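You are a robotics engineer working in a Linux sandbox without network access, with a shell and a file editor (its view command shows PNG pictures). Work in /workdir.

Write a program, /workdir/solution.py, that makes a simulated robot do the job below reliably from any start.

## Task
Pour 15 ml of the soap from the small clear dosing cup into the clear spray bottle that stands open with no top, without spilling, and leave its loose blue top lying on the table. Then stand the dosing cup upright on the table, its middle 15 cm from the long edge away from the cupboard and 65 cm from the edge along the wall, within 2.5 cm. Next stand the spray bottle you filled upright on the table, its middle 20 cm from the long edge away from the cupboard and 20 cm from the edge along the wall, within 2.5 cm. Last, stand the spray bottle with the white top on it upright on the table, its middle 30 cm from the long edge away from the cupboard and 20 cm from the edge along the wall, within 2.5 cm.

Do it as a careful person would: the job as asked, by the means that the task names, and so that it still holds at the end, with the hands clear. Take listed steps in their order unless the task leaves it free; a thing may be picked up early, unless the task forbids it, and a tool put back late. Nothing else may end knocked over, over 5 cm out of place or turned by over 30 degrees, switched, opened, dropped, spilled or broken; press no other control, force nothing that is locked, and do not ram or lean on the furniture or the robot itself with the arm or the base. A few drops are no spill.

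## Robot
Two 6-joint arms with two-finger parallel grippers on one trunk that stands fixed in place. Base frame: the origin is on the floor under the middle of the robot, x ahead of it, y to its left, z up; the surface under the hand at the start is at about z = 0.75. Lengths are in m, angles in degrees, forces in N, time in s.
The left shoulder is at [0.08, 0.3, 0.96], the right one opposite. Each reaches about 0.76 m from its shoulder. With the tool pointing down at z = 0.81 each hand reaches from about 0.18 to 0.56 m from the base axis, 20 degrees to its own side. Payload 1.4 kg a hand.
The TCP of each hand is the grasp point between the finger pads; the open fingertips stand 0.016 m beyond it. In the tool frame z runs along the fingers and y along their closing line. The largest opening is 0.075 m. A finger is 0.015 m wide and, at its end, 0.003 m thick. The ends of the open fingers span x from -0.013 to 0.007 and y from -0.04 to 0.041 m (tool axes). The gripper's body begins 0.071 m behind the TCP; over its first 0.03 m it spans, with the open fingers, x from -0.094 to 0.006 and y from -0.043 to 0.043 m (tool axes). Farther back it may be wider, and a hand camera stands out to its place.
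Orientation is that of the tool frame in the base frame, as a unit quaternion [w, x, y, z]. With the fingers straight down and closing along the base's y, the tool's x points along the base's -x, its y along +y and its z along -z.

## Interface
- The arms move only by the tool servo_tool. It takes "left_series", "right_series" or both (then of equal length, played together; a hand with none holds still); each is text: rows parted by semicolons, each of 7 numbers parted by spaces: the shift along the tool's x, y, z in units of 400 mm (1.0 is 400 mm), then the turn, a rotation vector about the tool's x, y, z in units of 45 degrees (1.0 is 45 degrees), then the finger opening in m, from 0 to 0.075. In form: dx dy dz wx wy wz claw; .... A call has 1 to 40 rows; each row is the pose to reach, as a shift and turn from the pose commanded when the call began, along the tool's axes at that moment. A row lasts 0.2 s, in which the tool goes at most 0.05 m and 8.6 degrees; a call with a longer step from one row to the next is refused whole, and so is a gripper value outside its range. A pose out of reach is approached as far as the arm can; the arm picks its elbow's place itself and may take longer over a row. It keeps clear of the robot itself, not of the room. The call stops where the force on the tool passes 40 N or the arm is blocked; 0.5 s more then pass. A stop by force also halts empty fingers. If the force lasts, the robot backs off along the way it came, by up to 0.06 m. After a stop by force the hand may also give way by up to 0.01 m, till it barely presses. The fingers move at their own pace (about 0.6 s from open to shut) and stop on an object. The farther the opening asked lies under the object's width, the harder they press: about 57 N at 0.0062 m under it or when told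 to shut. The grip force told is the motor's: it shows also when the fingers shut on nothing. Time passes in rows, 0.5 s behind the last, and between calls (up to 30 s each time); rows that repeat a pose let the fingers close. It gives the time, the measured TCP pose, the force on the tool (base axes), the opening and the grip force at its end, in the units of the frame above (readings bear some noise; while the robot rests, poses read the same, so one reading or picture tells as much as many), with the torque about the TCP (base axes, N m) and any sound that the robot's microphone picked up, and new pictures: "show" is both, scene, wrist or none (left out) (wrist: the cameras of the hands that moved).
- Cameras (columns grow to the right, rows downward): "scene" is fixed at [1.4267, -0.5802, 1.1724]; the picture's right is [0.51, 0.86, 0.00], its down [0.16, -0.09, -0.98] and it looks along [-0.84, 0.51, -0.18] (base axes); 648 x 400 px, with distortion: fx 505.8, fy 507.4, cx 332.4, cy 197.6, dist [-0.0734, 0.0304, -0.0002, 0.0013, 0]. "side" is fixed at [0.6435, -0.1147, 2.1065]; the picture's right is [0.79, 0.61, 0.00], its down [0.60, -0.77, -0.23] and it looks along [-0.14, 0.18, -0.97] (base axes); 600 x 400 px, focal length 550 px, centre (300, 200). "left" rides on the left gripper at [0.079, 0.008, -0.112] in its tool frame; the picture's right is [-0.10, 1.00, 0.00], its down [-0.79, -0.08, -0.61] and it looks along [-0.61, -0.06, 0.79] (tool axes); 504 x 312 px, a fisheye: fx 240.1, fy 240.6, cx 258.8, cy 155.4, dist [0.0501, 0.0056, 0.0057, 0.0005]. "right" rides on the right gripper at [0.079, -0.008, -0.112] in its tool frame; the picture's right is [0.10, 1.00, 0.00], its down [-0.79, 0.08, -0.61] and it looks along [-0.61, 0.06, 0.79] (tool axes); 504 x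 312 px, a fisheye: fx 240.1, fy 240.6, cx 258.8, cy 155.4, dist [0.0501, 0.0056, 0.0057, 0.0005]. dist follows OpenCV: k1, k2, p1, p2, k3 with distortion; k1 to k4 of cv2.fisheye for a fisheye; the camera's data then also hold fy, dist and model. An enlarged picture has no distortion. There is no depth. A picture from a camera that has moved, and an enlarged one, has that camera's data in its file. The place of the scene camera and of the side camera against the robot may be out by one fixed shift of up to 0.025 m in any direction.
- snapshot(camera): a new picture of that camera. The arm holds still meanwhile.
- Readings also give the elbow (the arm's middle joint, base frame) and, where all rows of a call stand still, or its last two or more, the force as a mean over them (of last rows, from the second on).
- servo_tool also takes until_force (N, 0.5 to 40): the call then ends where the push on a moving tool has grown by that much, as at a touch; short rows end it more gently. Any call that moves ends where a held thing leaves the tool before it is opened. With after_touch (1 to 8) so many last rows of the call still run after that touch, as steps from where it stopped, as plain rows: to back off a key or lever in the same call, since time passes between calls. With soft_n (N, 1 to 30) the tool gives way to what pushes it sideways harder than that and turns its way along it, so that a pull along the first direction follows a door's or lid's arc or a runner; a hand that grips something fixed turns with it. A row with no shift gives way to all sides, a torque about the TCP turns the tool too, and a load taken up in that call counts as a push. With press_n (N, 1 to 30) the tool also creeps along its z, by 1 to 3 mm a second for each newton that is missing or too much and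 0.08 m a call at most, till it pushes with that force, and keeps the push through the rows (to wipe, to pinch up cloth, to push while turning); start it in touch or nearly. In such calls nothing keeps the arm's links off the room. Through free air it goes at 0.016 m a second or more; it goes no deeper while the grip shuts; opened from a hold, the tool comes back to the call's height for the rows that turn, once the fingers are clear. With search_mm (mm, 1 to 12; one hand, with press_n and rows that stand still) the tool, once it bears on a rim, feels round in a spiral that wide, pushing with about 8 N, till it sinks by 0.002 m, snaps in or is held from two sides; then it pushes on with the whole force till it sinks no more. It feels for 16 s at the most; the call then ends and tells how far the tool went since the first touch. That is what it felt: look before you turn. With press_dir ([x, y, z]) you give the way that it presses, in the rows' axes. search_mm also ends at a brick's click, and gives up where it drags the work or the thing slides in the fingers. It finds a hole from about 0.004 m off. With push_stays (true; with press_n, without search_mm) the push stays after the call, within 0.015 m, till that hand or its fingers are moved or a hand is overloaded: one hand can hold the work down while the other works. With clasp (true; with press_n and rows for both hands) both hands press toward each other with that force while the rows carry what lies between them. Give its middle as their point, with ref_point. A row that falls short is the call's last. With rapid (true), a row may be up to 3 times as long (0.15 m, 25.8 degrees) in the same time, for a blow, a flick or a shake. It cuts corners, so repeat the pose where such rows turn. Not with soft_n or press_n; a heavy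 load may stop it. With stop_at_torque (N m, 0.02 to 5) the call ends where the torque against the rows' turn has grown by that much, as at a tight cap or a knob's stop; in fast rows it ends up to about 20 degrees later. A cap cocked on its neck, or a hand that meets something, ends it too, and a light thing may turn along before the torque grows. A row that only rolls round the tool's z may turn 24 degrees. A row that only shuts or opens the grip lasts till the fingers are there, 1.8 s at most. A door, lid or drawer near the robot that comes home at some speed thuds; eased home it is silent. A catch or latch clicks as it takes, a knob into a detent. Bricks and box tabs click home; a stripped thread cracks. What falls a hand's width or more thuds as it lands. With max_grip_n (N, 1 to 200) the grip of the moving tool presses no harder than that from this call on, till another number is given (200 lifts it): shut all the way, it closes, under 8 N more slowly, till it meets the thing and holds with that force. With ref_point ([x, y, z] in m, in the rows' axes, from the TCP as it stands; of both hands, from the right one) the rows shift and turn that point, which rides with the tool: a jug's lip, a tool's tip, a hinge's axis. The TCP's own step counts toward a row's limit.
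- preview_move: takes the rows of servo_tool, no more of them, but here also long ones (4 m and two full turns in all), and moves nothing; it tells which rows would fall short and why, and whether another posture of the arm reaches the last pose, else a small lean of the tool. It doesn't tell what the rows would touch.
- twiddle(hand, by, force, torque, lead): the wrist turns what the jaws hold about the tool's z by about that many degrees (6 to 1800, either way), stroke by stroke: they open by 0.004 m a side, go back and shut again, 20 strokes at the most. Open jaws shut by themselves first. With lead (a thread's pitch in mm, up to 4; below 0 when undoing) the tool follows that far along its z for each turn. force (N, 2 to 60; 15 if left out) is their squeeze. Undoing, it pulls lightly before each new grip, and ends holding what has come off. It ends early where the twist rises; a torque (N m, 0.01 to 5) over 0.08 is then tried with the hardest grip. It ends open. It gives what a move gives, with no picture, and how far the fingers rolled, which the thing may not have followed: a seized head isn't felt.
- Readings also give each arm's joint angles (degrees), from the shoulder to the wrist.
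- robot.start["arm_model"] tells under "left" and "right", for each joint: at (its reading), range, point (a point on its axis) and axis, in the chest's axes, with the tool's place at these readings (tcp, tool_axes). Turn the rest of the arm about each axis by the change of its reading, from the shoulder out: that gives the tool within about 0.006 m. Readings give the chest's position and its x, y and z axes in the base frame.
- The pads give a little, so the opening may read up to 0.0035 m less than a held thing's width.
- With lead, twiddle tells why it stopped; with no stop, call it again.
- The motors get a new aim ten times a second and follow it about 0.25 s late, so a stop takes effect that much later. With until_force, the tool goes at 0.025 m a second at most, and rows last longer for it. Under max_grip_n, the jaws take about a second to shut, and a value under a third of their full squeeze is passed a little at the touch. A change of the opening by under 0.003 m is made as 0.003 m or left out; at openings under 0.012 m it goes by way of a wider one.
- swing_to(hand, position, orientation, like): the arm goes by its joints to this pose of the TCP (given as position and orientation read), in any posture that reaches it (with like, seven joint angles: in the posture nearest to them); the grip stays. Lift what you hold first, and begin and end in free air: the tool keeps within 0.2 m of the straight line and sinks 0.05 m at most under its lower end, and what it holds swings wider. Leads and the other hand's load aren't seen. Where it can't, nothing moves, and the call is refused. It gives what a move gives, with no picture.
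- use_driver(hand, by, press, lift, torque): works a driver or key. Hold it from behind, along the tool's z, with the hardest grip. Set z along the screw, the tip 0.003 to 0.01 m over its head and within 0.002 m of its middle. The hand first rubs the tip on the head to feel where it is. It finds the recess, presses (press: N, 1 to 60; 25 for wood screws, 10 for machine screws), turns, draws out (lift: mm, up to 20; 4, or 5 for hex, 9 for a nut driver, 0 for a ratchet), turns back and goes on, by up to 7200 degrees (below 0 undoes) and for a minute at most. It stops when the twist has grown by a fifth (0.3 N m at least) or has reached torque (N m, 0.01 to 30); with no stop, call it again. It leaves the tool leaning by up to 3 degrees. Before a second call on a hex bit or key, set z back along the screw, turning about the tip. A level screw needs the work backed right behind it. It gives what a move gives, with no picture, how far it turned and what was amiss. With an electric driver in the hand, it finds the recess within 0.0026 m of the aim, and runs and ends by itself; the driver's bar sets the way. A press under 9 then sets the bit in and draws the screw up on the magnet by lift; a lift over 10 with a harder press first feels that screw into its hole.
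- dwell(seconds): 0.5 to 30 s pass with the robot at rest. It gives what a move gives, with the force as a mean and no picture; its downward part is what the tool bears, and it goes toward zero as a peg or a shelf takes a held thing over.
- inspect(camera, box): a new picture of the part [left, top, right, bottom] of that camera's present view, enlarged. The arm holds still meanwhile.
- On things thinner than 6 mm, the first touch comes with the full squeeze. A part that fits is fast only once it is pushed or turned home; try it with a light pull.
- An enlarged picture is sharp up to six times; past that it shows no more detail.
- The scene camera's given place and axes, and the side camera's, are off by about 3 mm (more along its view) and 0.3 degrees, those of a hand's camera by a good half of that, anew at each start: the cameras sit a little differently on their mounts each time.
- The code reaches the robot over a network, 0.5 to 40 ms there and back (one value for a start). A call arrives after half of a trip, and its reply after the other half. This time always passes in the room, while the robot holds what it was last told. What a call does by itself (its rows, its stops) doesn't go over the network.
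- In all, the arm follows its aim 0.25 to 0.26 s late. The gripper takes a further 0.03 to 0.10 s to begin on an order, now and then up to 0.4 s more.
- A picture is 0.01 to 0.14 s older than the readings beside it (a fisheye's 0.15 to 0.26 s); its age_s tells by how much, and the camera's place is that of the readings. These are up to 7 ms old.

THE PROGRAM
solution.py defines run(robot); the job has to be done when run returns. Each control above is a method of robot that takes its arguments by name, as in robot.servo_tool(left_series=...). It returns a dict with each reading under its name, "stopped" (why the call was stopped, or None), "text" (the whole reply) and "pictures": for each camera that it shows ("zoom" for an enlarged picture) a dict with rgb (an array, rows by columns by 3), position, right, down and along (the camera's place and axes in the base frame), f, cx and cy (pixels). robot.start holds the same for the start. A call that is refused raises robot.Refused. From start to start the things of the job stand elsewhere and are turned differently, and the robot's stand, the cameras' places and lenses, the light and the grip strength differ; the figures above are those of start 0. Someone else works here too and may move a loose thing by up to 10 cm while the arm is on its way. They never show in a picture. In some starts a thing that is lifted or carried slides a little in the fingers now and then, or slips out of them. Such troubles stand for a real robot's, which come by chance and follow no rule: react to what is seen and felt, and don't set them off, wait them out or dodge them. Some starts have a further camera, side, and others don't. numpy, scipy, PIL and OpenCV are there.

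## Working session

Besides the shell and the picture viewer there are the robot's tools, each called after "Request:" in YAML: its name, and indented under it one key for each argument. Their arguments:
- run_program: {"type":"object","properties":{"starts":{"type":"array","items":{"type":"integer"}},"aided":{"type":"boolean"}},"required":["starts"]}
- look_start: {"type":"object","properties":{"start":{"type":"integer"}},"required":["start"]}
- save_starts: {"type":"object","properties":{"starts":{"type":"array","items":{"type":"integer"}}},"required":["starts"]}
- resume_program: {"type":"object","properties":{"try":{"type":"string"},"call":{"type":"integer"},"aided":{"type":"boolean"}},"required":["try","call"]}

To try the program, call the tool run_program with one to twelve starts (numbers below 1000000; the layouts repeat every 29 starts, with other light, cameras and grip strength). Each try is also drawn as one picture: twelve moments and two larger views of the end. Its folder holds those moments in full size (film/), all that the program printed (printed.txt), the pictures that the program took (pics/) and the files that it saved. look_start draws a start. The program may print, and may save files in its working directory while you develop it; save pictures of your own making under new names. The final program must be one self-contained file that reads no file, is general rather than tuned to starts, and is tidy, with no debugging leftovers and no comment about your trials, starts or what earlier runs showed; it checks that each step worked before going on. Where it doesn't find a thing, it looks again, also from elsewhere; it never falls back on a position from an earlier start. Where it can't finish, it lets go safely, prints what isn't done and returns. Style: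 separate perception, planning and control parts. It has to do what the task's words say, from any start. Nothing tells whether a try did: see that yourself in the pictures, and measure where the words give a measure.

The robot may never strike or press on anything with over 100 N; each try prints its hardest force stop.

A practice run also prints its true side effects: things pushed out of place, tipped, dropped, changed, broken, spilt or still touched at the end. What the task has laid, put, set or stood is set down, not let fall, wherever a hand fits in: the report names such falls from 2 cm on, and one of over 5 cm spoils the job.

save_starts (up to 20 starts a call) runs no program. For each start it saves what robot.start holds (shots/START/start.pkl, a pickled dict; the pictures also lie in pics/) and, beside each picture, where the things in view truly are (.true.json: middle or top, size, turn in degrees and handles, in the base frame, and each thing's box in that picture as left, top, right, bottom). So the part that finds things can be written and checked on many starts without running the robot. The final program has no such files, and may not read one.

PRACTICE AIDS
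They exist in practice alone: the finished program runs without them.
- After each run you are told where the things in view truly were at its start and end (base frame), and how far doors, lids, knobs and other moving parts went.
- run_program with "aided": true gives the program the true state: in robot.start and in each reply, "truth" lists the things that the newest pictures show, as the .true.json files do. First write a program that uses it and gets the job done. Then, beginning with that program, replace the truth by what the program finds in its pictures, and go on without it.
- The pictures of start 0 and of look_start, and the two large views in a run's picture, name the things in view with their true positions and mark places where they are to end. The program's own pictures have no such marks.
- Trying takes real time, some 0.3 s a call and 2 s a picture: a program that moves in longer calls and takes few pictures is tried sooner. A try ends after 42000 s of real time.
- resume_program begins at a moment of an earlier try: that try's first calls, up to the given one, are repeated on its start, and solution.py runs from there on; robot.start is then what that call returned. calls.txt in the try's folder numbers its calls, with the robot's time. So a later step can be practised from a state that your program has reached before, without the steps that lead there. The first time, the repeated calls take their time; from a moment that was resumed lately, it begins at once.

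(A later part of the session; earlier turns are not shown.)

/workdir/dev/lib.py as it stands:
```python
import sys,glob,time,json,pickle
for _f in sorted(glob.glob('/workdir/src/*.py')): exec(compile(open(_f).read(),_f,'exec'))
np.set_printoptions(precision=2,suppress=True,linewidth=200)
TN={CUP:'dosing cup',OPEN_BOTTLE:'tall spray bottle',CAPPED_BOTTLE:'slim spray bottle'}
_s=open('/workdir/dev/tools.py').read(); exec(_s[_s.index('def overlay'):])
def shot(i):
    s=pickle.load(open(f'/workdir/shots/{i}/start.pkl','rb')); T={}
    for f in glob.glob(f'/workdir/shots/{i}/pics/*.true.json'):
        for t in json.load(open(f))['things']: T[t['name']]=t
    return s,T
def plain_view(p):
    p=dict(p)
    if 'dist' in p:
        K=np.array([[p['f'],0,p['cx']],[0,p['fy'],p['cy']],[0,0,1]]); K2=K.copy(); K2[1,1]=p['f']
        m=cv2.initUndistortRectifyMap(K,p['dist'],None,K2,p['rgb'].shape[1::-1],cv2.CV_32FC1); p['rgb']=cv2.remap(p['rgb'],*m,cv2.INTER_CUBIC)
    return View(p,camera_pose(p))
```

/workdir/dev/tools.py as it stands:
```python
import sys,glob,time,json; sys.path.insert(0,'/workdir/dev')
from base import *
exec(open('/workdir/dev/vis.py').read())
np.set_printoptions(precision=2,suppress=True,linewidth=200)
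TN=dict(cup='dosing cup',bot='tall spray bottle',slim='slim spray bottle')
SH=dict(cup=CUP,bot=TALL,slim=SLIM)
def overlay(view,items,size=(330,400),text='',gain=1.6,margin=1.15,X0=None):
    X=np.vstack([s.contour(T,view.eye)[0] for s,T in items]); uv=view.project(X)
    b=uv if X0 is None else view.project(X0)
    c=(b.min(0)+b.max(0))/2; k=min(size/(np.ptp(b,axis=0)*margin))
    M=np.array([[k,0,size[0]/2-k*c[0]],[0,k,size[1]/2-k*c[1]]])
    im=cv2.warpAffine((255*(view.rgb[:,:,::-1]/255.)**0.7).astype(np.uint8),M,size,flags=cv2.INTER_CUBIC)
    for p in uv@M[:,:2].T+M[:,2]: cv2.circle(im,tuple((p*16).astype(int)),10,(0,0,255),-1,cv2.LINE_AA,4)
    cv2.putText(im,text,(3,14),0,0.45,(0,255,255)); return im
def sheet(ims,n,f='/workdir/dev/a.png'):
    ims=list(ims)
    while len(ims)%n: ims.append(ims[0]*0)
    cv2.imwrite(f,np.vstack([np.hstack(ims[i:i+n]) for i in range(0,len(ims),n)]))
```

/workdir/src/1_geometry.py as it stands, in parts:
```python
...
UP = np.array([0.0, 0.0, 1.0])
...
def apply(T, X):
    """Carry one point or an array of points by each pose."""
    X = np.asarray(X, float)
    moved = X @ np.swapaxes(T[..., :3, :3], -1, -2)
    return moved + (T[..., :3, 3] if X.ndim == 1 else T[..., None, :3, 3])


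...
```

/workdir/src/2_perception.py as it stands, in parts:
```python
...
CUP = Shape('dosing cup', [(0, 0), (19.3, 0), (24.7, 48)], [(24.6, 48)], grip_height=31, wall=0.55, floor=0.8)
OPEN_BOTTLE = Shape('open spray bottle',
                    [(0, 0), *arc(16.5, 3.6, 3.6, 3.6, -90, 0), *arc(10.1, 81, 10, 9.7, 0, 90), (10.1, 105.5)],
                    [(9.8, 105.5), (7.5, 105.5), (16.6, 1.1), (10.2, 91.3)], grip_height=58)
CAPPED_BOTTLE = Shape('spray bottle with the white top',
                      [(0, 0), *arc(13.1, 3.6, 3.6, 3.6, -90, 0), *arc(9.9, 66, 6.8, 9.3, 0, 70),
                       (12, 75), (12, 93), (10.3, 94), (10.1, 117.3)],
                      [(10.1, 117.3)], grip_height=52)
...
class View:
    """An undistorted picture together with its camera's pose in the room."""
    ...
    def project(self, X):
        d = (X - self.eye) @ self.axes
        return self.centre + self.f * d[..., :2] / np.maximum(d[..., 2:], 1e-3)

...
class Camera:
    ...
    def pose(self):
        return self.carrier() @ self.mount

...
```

```bash
cd /workdir; awk '/PUT/{c++} c<2' runs/010_start16/trace.txt | sed 's/  */ /g; s/\[ /[/g; s/\. / /g; s/\.\]/]/g' | cut -c1-150 | awk '/TAKE bot/{exit} {print}'
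```

```text
 0.0 SURVEY
 3.4 move right 14 to [330 -300 940] miss [1.5 0.7 2.8] q [0 -23 136 31 90 0] F [2 0 2] w 75.0
 6.7 move left 14 to [330 300 940] miss [1.1 -0.1 2.6] q [0 -22 135 32 90 0] F [3 0 2] w 75.0
 6.7 #7 scene cup 1.00 [-0.3 0.1 -0.3] [-0 -0 -0]
 6.7 #8 scene bot 0.81 [-1.5 0.6 -0.4] [0 0 0]
 6.7 #9 scene slim 0.85 [-1.4 1.2 -1.1] [-0.1 0 -0 ]
 6.7 #18 side cup 0.99 [1.3 -0.5 -5 ] [-0 -0 -0]
 6.7 #19 side bot 0.97 [1.3 -0.8 33.6] [-0.1 0 -0 ]
 6.7 #20 side slim 0.89 [3.9 3.1 28.9] [-0 -0 -0]
 6.7 table (array([348., 440., 750]), np.float64(0.0))
 6.7 #21 scene cup 1.00 [-0.3 0.1 -0.2] [-0 -0 0]
 6.7 #22 scene bot 0.81 [0.3 -0.2 0.2] [0.1 -0 0 ]
 6.7 #23 scene slim 0.84 [2.3 -1.5 1.5] [-0.1 0 0 ]
 6.7 update cup [673.3 -166 ] vs truth [12.3 -11 0 ] tilt 0.0/0 bot [458 -51.4] vs truth [10 -10.4 0 ] tilt 0.0/0 slim [612 110.3] vs truth [12 -9.7 0
 6.7 #26 scene cup 1.00 [-0.4 0.1 -0.3] [-0 -0 0]
 6.7 soap cup scene 22.99 ml 0.053
 6.7 plan pour 0.06
 6.7 TAKE cup
 6.7 plan move the right hand 0.00
 29.5 move right 20 to [587 -191 920] miss [-2.4 -0.7 -1.5] q [11 39 70 36 87 -4] F [-6 -1 -1] w 75.0
 29.5 #27 scene cup 1.00 [-0.2 0.1 -0.2] [-0 -0 0]
 29.5 #28 scene bot 0.82 [0.5 -0.2 0.3] [0.1 -0 0 ]
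 29.5 #29 scene slim 0.83 [2.4 -1.6 1.5] [-0.1 0 0 ]
 29.5 update cup [673.3 -166 ] vs truth [12.3 -11 0 ] tilt 0.0/0 bot [458 -51.4] vs truth [10 -10.4 0 ] tilt 0.0/0 slim [612.1 110.2] vs truth [12.1 -
 29.5 #32 right cup 0.99 [-16.1 11.2 -8.8] [-0.9 2.8 0 ]
 29.5 corr right [8.8 -13.6 4.5] shift [1 -16.1 1.3] twist [-0.1 -2.9 0.1]
 33.7 move right 12 to [625 -180 823] miss [-0.6 -0.3 -1.3] q [13 47 88 -1 88 -2] F [-4 -2 2] w 75.0
 33.7 #33 right cup 0.97 [0.2 -2.7 -0 ] [-0.4 -0.4 0 ]
 33.7 corr right [0.2 2.3 0.3] shift [2.3 -14.8 2.2] twist [-0.4 -2.6 0.4]
 36.5 move right 10 to [673 -166 781] miss [-0.2 -0 -0.6] q [13 62 70 1 88 -2] F [-7 -2 2] w 75.0
 36.5 #34 right cup 0.92 [0.2 -1.4 0.9] [0 -0.1 0 ]
 36.5 corr right [-0.2 1.4 -0.9] shift [2.2 -13.4 1.4] twist [-0.4 -2.5 0.4]
 37.4 move right 1 to [673 -166 781] miss [0.6 -1.4 -1 ] q [13 61 70 1 88 -2] F [-4 -1 0] w 75.0
 38.1 move right 1 to [673 -166 781] miss [0.1 0.2 -0.5] q [13 61 70 1 88 -2] F [2 1 -2] w 75.0
 41.4 #35 right cup 0.89 [4 2.3 2.5] [0.2 -0 -0 ]
 43.4 move right 6 to [672 -166 807] miss [-1.3 -0.7 -6.5] q [13 59 69 6 88 -3] F [-1 -0 -3] w 45.0
 43.4 #36 right cup 0.90 [0 -0 0] [0 -0.1 0 ]
 43.4 #37 scene cup 0.76 [-8.4 1.4 -4.2] [0.3 0.5 -0 ]
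 43.4 #38 side cup 0.51 [5.1 19.2 8.8] [0.6 1.9 -0 ]
 43.4 corr right [-6.9 1 -3.2] shift [-3.3 -13.1 -1 ] twist [-0.7 -2.1 0.8] foot 19.3 vs truth [8.8 -10.2 -1.8] tilt 1.4/1
 43.4 plan pour 0.01
 43.4 plan move the right hand 0.12
 48.6 move right 20 to [471 -72 914] miss [-1.7 -1.2 -1.8] q [20 29 91 32 50 -52] F [-0 0 -2] w 45.0
 52.5 move right 17 to [474 -77 902] miss [0.4 -0.2 2 ] q [35 24 99 24 94 -62] F [3 3 1] w 45.0
 52.5 #39 scene bot 0.75 [1.7 -0.8 0.5] [0 -0 0]
 52.5 soap bot scene 3.53 ml 0.003
 52.5 #39 scene cup 0.71 [9.8 -4 8.7] [-1.5 -0.4 -0.6]
 52.5 #40 side bot 0.19 [-4.8 0.1 -5.7] [-0 -0 0]
 52.5 #41 right bot 0.80 [-19.5 2 -5.6] [0.2 3.2 0 ]
 52.5 soap bot right 3.06 ml 0.003
 52.5 #41 right cup 0.81 [-1.3 -2.7 2.3] [2.7 -0.1 1.6]
 52.5 watch lip [-6.7 -7.3 52.5] tilt 44.6 ml 0.00 vs truth [11 -9.5 0.3] tilt 44.6/46
 52.5 corr right [12.2 -3.6 9.2] shift [5.3 -18.6 6 ] twist [0.4 -2.7 -0.5] foot 141.2 vs truth [11 -9.5 0.3] tilt 44.6/46
 56.7 move right 9 to [474 -77 885] miss [-0.4 -0.9 -1.4] q [37 26 103 20 99 -61] F [0 -0 2] w 45.0
 57.5 move right 1 to [474 -77 885] miss [-0.7 -0.5 -1.3] q [38 26 103 20 99 -60] F [-4 -4 -2] w 45.0
 58.2 move right 1 to [474 -77 885] miss [-0.2 -0.5 -1.1] q [38 26 103 19 99 -60] F [-2 -1 0] w 45.0
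 58.2 #42 scene bot 0.72 [-0.3 0.1 -0.2] [0 0 0]
 58.2 soap bot scene 2.59 ml 0.005
 58.2 #42 scene cup 0.68 [-14 3.3 -4 ] [-1.9 -0.6 -0.7]
 58.2 #43 side bot 0.27 [0.5 4 -25.1] [-0 0 0]
 58.2 #44 right bot 0.61 [-3.4 -2.8 1.8] [0.5 2.1 0 ]
 58.2 soap bot right 1.66 ml 0.004
 58.2 #44 right cup 0.81 [-1.8 -2.8 2.5] [2.8 0.1 1.7]
 58.2 watch lip [4.7 2.1 21.5] tilt 48.5 ml 0.00 vs truth [9.5 -10.1 0.5] tilt 48.5/49
 58.2 corr right [-1.6 0.1 0.7] shift [1 -19.7 5.1] twist [1.3 -3.1 -1.5] foot 113.6 vs truth [9.5 -10.1 0.5] tilt 48.5/49
 59.9 move right 2 to [474 -76 881] miss [-1.1 -0.6 -1.6] q [39 28 102 20 103 -60] F [-7 -5 -1] w 45.0
 60.6 move right 1 to [474 -76 881] miss [-0.7 -1.4 -2.5] q [39 28 103 19 103 -60] F [2 2 -2] w 45.0
 61.3 move right 1 to [474 -76 881] miss [-2 -1.9 -2.1] q [39 28 102 20 103 -60] F [-4 -3 -2] w 45.0
 61.3 #45 scene bot 0.68 [-0.1 -0 -0 ] [0 0 0]
 61.3 soap bot scene 1.66 ml 0.003
 61.3 #45 scene cup 0.69 [-13.3 3.1 -4.6] [-1.9 -0.1 -1.3]
 61.3 #46 side bot 0.35 [-1.3 -2.2 -0.5] [0 0 0]
 61.3 #47 right bot 0.56 [-4.9 -4 2.6] [0.2 1.4 0 ]
 61.3 soap bot right 0.65 ml 0.005
 61.3 #47 right cup 0.84 [-1.6 -2.3 2.4] [2.7 0.2 1.8]
 61.3 watch lip [3.2 2.7 13.8] tilt 52.2 ml 0.00 vs truth [10.6 -10.6 0.1] tilt 52.2/53
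 61.3 corr right [0.4 -0.3 0.4] shift [1.4 -20.1 5.4] twist [1.3 -3.1 -1.5] foot 109.3 vs truth [10.4 -10.7 0 ] tilt 52.1/53
 64.3 move right 9 to [473 -76 881] miss [-0.4 0.2 -1.6] q [40 28 103 18 107 -61] F [-2 -3 1] w 45.0
 66.8 #48 scene bot 0.70 [-0.2 0 -0.2] [0 0 0]
 66.8 soap bot scene 2.94 ml 0.007
 66.8 #48 scene cup 0.69 [-12.6 2.4 -3.7] [-1.8 -0 -1.5]
 66.8 #49 side bot 0.39 [-2.9 4.1 -2.6] [0 -0 0]
 66.8 #50 right bot 0.58 [-4.2 -3.1 1.5] [-0.1 1.5 0 ]
 66.8 soap bot right 0.32 ml 0.004
 66.8 #50 right cup 0.82 [-1.8 -2.4 2.5] [2.6 0.3 2 ]
 66.8 watch lip [4 1.3 12.8] tilt 55.5 ml 0.00 vs truth [10.2 -9.7 1.1] tilt 55.5/56
 66.8 corr right [-0.5 -0.8 0.9] shift [0.9 -20.9 6.3] twist [1.3 -3.1 -1.5] foot 111.4 vs truth [10 -9.8 1.1] tilt 55.4/56
 69.6 move right 9 to [473 -75 882] miss [1.1 0.7 0.6] q [42 29 103 17 111 -62] F [-4 -4 1] w 45.0
 72.1 #51 scene bot 0.67 [-1 0.3 -0.4] [0 0 0]
 72.1 soap bot scene 0.00 ml 0.006
 72.1 #51 scene cup 0.69 [-11.8 3.2 -4.2] [-1.7 -0.1 -1.5]
 72.1 #52 side bot 0.40 [-4.9 -0 7.3] [0 -0 0]
 72.1 #53 right bot 0.59 [-4.8 -5.5 -2.1] [2.9 0.4 0 ]
 72.1 soap bot right 0.87 ml 0.004
 72.1 #53 right cup 0.83 [-1.7 -2 2.4] [2.5 0.3 2.1]
 72.1 watch lip [7.9 -6.5 18.4] tilt 59.5 ml 0.00 vs truth [12.9 -3.3 6 ] tilt 59.5/60
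 72.1 corr right [1.6 6.4 5.4] shift [2.5 -14.5 11.8] twist [1.3 -3.1 -1.5] foot 120.5 vs truth [12.4 -3.8 5.8] tilt 59.2/60
 75.1 move right 9 to [472 -74 883] miss [-0.8 -0 -1.9] q [42 30 105 15 114 -63] F [-3 -4 1] w 45.0
 77.7 #54 scene bot 0.67 [-0.1 -0.1 -0 ] [0 -0 0]
 77.7 soap bot scene 1.43 ml 0.047
 77.7 #54 scene cup 0.71 [-11.5 -4.4 -8.4] [-1.3 0.3 -1.8]
 77.7 #55 side bot 0.25 [3.4 10.3 -27.5] [-0 0 0]
 77.7 #56 right bot 0.54 [-3.6 1.1 10.4] [0.9 1.5 0 ]
 77.7 watch lip [0.1 6.9 4 ] tilt 63.4 ml 1.43 vs truth [9.3 -11 0.8] tilt 63.4/63
 77.7 corr right [-2.3 -7.2 -5.5] shift [0.2 -21.7 6.3] twist [1.3 -3.1 -1.5] foot 109.2 vs truth [10.1 -10.6 0.3] tilt 62.5/63
 80.4 move right 9 to [472 -73 884] miss [-0.3 -0.6 -1.3] q [44 31 103 16 117 -63] F [-2 -4 0] w 45.0
 83.0 #57 scene bot 0.66 [-1.2 0.4 -0.8] [-0 -0 0]
 83.0 soap bot scene 5.28 ml 0.044
 83.0 #57 scene cup 0.70 [-10.7 3.5 -2.6] [-1.4 0 -1.9]
 83.0 #58 side bot 0.34 [10 -0.2 12.8] [0 0 0]
 83.0 #59 right bot 0.52 [-5.4 -6.1 6.6] [-0.3 1.6 0 ]
 83.0 watch lip [5.4 1.1 9.6] tilt 66.6 ml 5.28 vs truth [8.3 -9.7 0.3] tilt 66.6/66
 83.0 corr right [-1.3 1 0.2] shift [-1.1 -20.7 6.4] twist [1.3 -3.1 -1.5] foot 117.7 vs truth [9.2 -9.4 -0.3] tilt 65.6/66
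 85.9 move right 10 to [471 -73 885] miss [-0.6 -0.9 -0.1] q [45 32 103 16 121 -64] F [-1 -3 0] w 45.0
 88.4 #60 scene bot 0.63 [-1.1 0.3 -0.8] [0 -0 0]
 88.4 soap bot scene 8.21 ml 0.055
 88.4 #60 scene cup 0.72 [-8.5 2.2 -2.3] [-1.1 -0 -1.8]
 88.4 #61 side bot 0.30 [7.6 2.1 36.3] [0 0 0]
 88.4 #62 right bot 0.51 [-7.7 -6.2 6.8] [1.4 0.5 0 ]
 88.4 watch lip [4.6 1.6 9.3] tilt 70.4 ml 8.21 vs truth [6.8 -9.9 0 ] tilt 70.4/70
 88.4 corr right [-1 0.4 -0.1] shift [-2.1 -20.3 6.4] twist [1.3 -3.1 -1.5] foot 121.1 vs truth [7.6 -9.6 -0.5] tilt 69.5/70
 91.3 move right 9 to [470 -72 885] miss [-1.3 -1.1 -1.7] q [46 33 103 15 125 -65] F [-1 -2 0] w 45.0
 93.8 #63 scene bot 0.65 [0.3 -0.1 0 ] [0 -0 0]
 93.8 soap bot scene 11.25 ml 0.044
 93.8 #63 scene cup 0.73 [-8 1.9 -1.3] [-0.9 -0.1 -1.7]
 93.8 #64 side bot 0.20 [-9.2 3.2 -28.3] [0 0 0]
 93.8 #65 right bot 0.46 [-7.6 -4.9 8.7] [-0 1.4 0 ]
 93.8 watch lip [4.9 2.8 7.2] tilt 74.0 ml 11.25 vs truth [7.3 -9.5 -0.1] tilt 74.0/73
 93.8 corr right [-1.4 0.2 0.4] shift [-3.5 -20.1 6.8] twist [1.3 -3.1 -1.5] foot 122.5 vs truth [8 -9.3 -0.6] tilt 73.2/73
 96.4 move right 8 to [469 -71 886] miss [-0.5 0.2 0.3] q [47 34 103 14 128 -66] F [-5 -6 1] w 45.0
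 98.9 #66 scene bot 0.64 [1.2 -0.4 0.2] [0 -0 0]
 98.9 soap bot scene 14.87 ml 0.067
 98.9 #66 scene cup 0.73 [-6.4 1.3 -1.5] [-0.7 0.1 -2.1]
 98.9 #67 side bot 0.16 [1.6 7.5 19.7] [-0 0 0]
 98.9 #68 right bot 0.46 [-9.5 -5.1 1.5] [-0 1.4 0 ]
 98.9 watch lip [5.4 1.1 8.1] tilt 76.8 ml 14.87 vs truth [5.7 -9.4 -0.8] tilt 76.8/76
 98.9 corr right [-1.1 0.3 0.1] shift [-4.7 -19.8 6.8] twist [1.3 -3.1 -1.5] foot 126.2 vs truth [6.5 -9 -1.1] tilt 76.3/76
 101.9 move right 10 to [472 -75 885] miss [-0.3 1.6 -0.6] q [42 30 102 18 113 -63] F [0 2 -2] w 45.0
 104.4 #69 scene bot 0.60 [0.3 -0.1 -0.3] [0 -0 0]
 104.4 soap bot scene 15.69 ml 0.067
 104.4 #69 scene cup 0.70 [-7.9 4.3 -4.3] [-1.5 -0.1 -1.6]
 104.4 #70 side bot 0.37 [-2.1 -2.6 3.6] [-0 -0.1 0 ]
 104.4 #71 right bot 0.50 [-9.6 -7.6 1.3] [3 -0.1 0 ]
 104.4 watch lip [7.6 -2.5 11.9] tilt 62.6 ml 15.69 vs truth [5.6 -8.3 -0.7] tilt 62.6/62
 110.6 move right 25 to [471 -72 914] miss [1 0.2 3.4] q [20 30 90 34 49 -51] F [-3 -0 0] w 45.0
 110.6 PUT
 110.6 plan stand the dosing cup 0.00
 110.6 plan move the right hand 0.14
 115.7 move right 22 to [494 -211 806] miss [0.4 -0.8 0.6] q [15 29 127 -23 94 6] F [-1 -1 2] w 45.0
 115.7 #72 right cup 0.84 [-0.2 -0 -0 ] [0 -0.1 0 ]
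 115.7 #73 scene cup 0.80 [-4.7 17.2 -7.5] [-0.5 1.5 -0 ]
 115.7 #74 side cup 0.47 [-12.8 23.5 -48 ] [-0 0 -0]
 115.7 corr right [-4 17.1 -7.1] shift [-4.9 -1.4 2.4] twist [1.5 -1.5 -1.7] foot 21.4 vs truth [6.1 -9.7 -1.6] tilt 1.6/3
 117.8 move right 5 to [494 -211 786] miss [-0.5 0.1 -1.2] q [13 31 129 -28 92 5] F [1 0 2] w 45.0
 117.8 #75 right cup 0.82 [-0.7 -0.1 -0.1] [-0 -0.1 0 ]
 117.8 #76 scene cup 0.81 [-1.2 -0.5 -1 ] [-0.6 0.7 0 ]
 117.8 #77 side cup 0.65 [-12.9 8.1 4.4] [-0 0.5 0 ]
 117.8 corr right [-13 3.7 -7.7] shift [-16.4 3.2 -4.2] twist [1.7 -0.8 -1.9] foot -1.1 vs truth [-7.2 -5.3 -10.1] tilt 1.1/4
 119.6 move right 4 to [495 -211 772] miss [0.1 -0.3 -1.1] q [12 35 126 -30 92 5] F [-4 -0 2] w 45.0
 119.6 #78 right cup 0.80 [-0.8 -0.2 -0.1] [-0.2 -0.2 0 ]
 119.6 #79 scene cup 0.84 [14.3 -4.3 7.7] [1 -0.2 0 ]
 119.6 #80 side cup 0.47 [-2.3 -0.8 -11.7] [0.1 0 0 ]
 119.6 corr right [9.1 -3.8 4.8] shift [-7.8 -3.2 0.1] twist [1 -1.1 -1.2] foot -2.3 vs truth [0.4 -9.2 -5.3] tilt 0.8/4
 119.6 RELEASE
 125.9 move right 19 to [416 -227 920] miss [-1.1 1.3 1.3] q [13 2 120 23 92 6] F [-0 -0 -2] w 75.0
 125.9 PARK
 125.9 plan move the right hand 0.00
 128.5 move right 10 to [330 -300 940] miss [1.7 0.3 0.8] q [1 -20 134 32 89 1] F [4 1 2] w 75.0
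 128.5 #81 scene bot 0.70 [1.3 -0.4 0.4] [0.1 -0 0 ]
 128.5 #82 scene slim 0.83 [2.3 -1.5 1.5] [-0.1 0 0 ]
 128.5 #83 scene cup 0.99 [21.2 -4.9 0.6] [-0 -0 0]
 128.5 update bot [458.6 -51.5] vs truth [10.6 -10.5 0 ] tilt 0.0/0 slim [612 110.3] vs truth [12 -9.7 0 ] tilt 0.0/0 cup [518.1 -214.8] vs truth [11.
 128.5 #86 scene cup 1.00 [0.8 -0.1 0.5] [-0 -0 0]
 128.5 soap cup scene 8.14 ml 0.051
 128.5 #87 scene bot 0.70 [0.9 -0.3 0.5] [0 -0 0]
 128.5 soap bot scene 15.23 ml 0.079
 128.5 plan carry the open spray bottle 0.01
```

View /workdir/runs/010_start16/film.png

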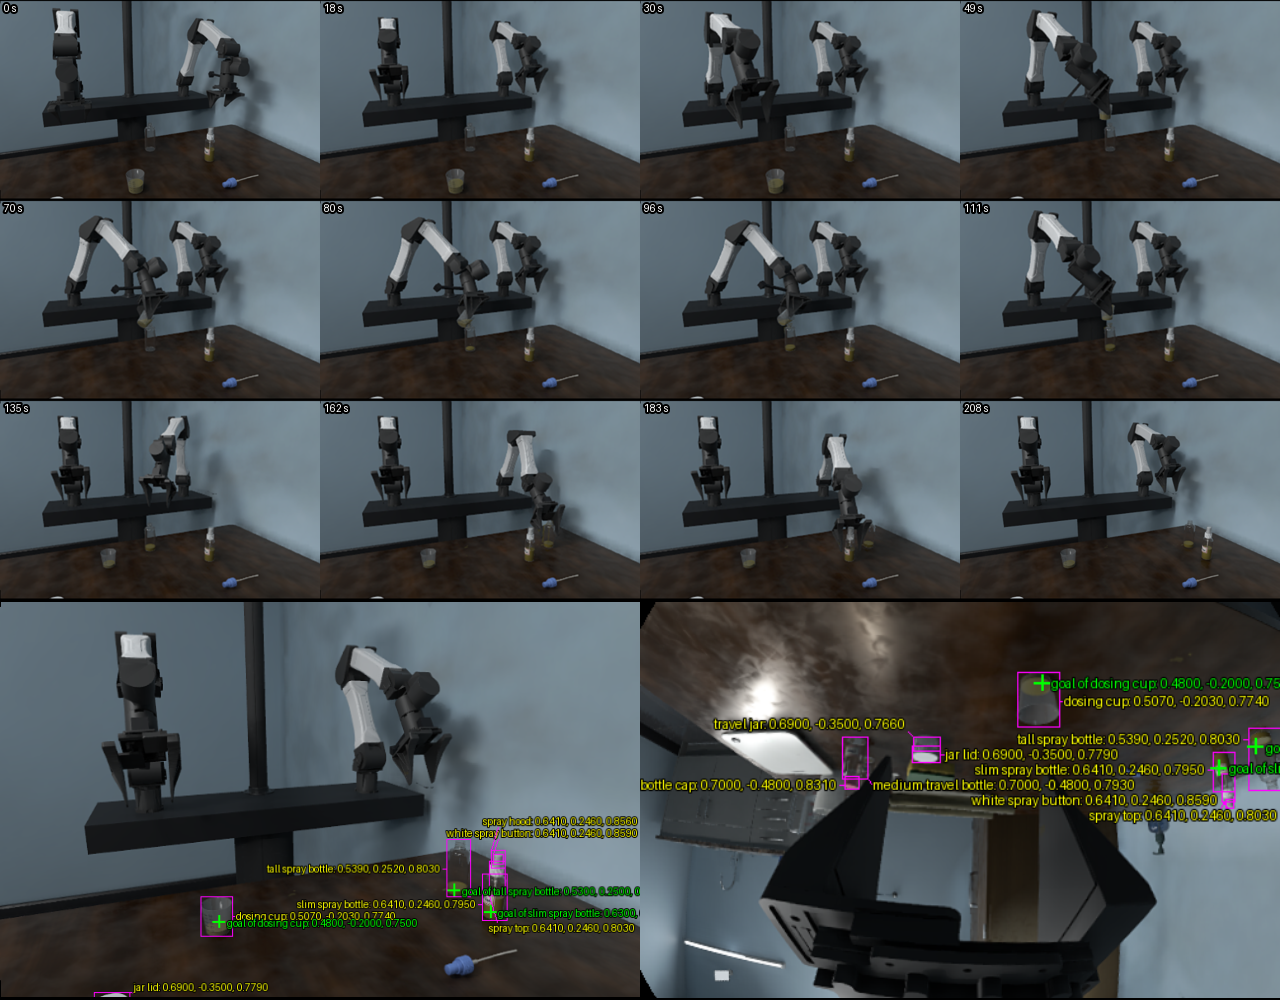

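```bash
cd /workdir/dev && ls ../runs/010_start16/pics | head -8; head -5 ../runs/010_start16/calls.txt | cut -c1-200; cat >> lib.py <<'E'
SN={'cup':CUP,'bot':OPEN_BOTTLE,'slim':CAPPED_BOTTLE}
class Run:
    def __init__(s,d):
        s.d=sorted(glob.glob(f'/workdir/runs/{d}'))[-1]; s.S=pickle.load(open(s.d+'/trace.pkl','rb'))
        s.files=sorted(glob.glob(s.d+'/pics/*_zoom.png'),key=lambda f:int(f.split('/')[-1].split('_')[0]))
    def view(s,n):
        f=s.files[n-1]; p=json.load(open(f[:-3]+'json')); p['rgb']=cv2.imread(f)[:,:,::-1]
        _,cam,eye,axes=s.S['views'][n-1]; v=View(p,pose(eye,axes)); v.cam=cam; v.n=n; return v
    def fits(s,n): return [f for f in s.S['fits'] if f[0]==n]
    def show(s,n,size=(400,440),**k):
        F=s.fits(n); return overlay(s.view(n),[(SN[f[2]],f[6]) for f in F],size,'#%d '%n+' '.join('%s %.2f'%(f[2],f[7]) for f in F),**k)
E
cat > show.py <<'E'
from lib import *
r=Run(sys.argv[1]); ims=[r.show(int(n)) for n in sys.argv[2:]]; sheet(ims,min(4,len(ims)))
E
python3 show.py '010*' 41 44 53 68 39 54 66 55
```

```text
000_left.json
000_left.png
000_right.json
000_right.png
000_scene.json
000_scene.png
000_side.json
000_side.png
1 3.4 s servo_tool
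2 6.7 s servo_tool
3 6.7 s inspect
4 6.7 s inspect
5 6.8 s inspect
```

View /workdir/dev/a.png

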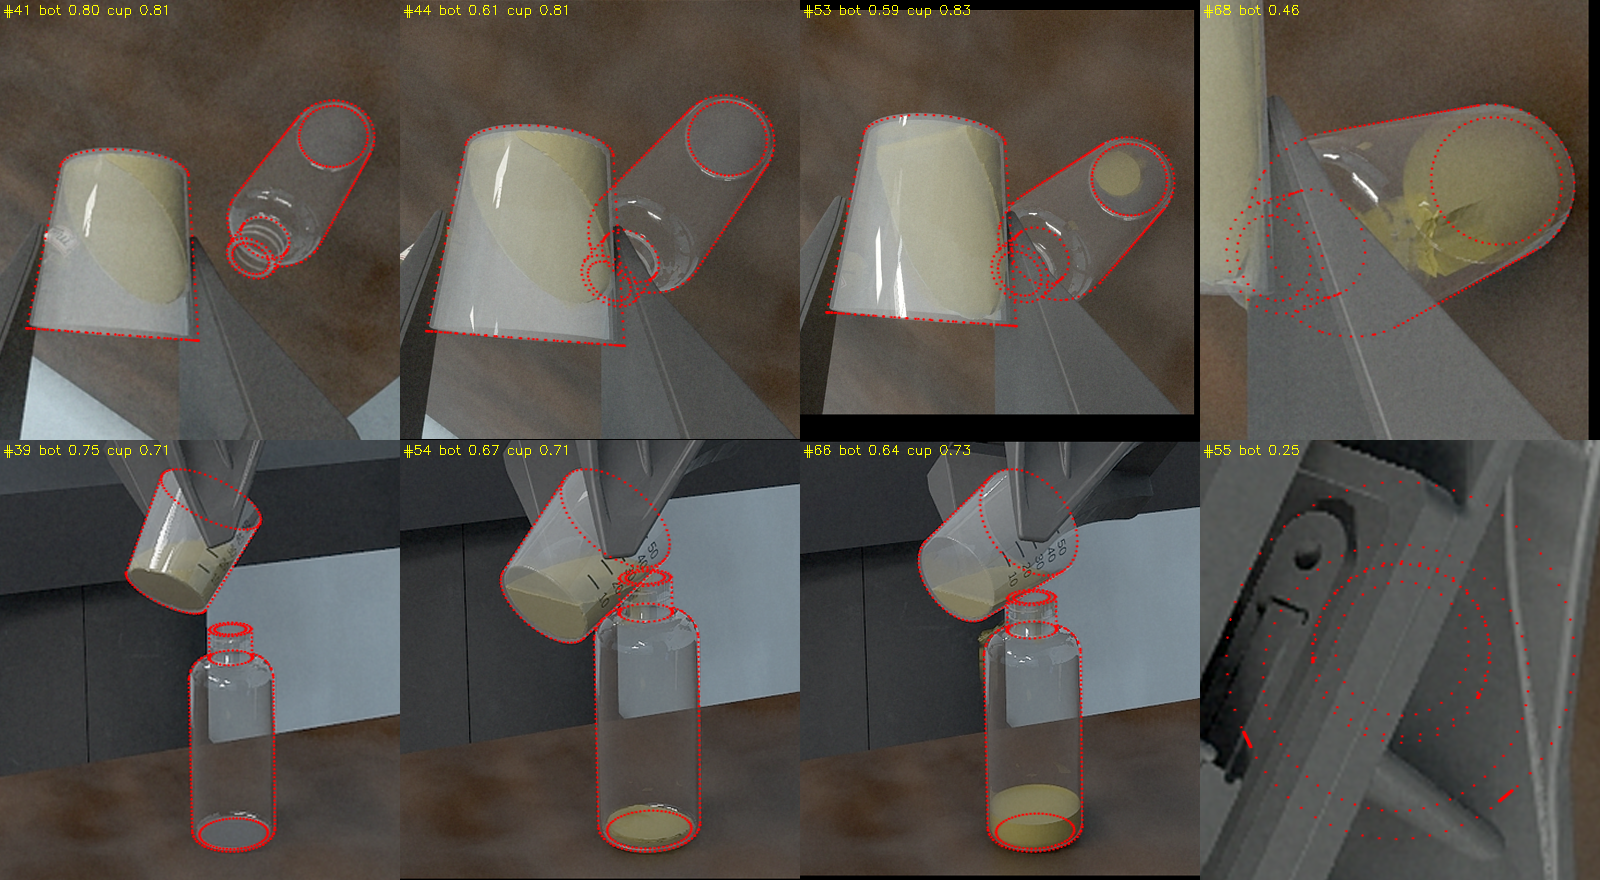

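```bash
cd /workdir/dev && cat >> lib.py <<'E'
def crop(v,X,size=(400,330),txt=''):
    b=v.project(X); c=(b.min(0)+b.max(0))/2; k=min(size/np.ptp(b,axis=0))
    M=np.array([[k,0,size[0]/2-k*c[0]],[0,k,size[1]/2-k*c[1]]])
    a=cv2.warpAffine((255*(v.rgb[:,:,::-1]/255.)**0.65).astype(np.uint8),M,size,flags=cv2.INTER_CUBIC); cv2.putText(a,txt,(3,14),0,.45,(0,255,255)); return a
def ball(c,r): return c+r*np.vstack([np.eye(3),-np.eye(3)])
E
cat > t.py <<'E'
from lib import *
r=Run('010*'); ims=[]
for n in (57,60,63,66):
    ims.append(crop(r.view(n),ball(apply(r.fits(n)[0][6],UP*.102),.032),txt=str(n)))
ims+=[r.show(n,(400,330)) for n in (34,35,72,73)]
sheet(ims,4)
E
python3 t.py
```

```text
(no output)
```

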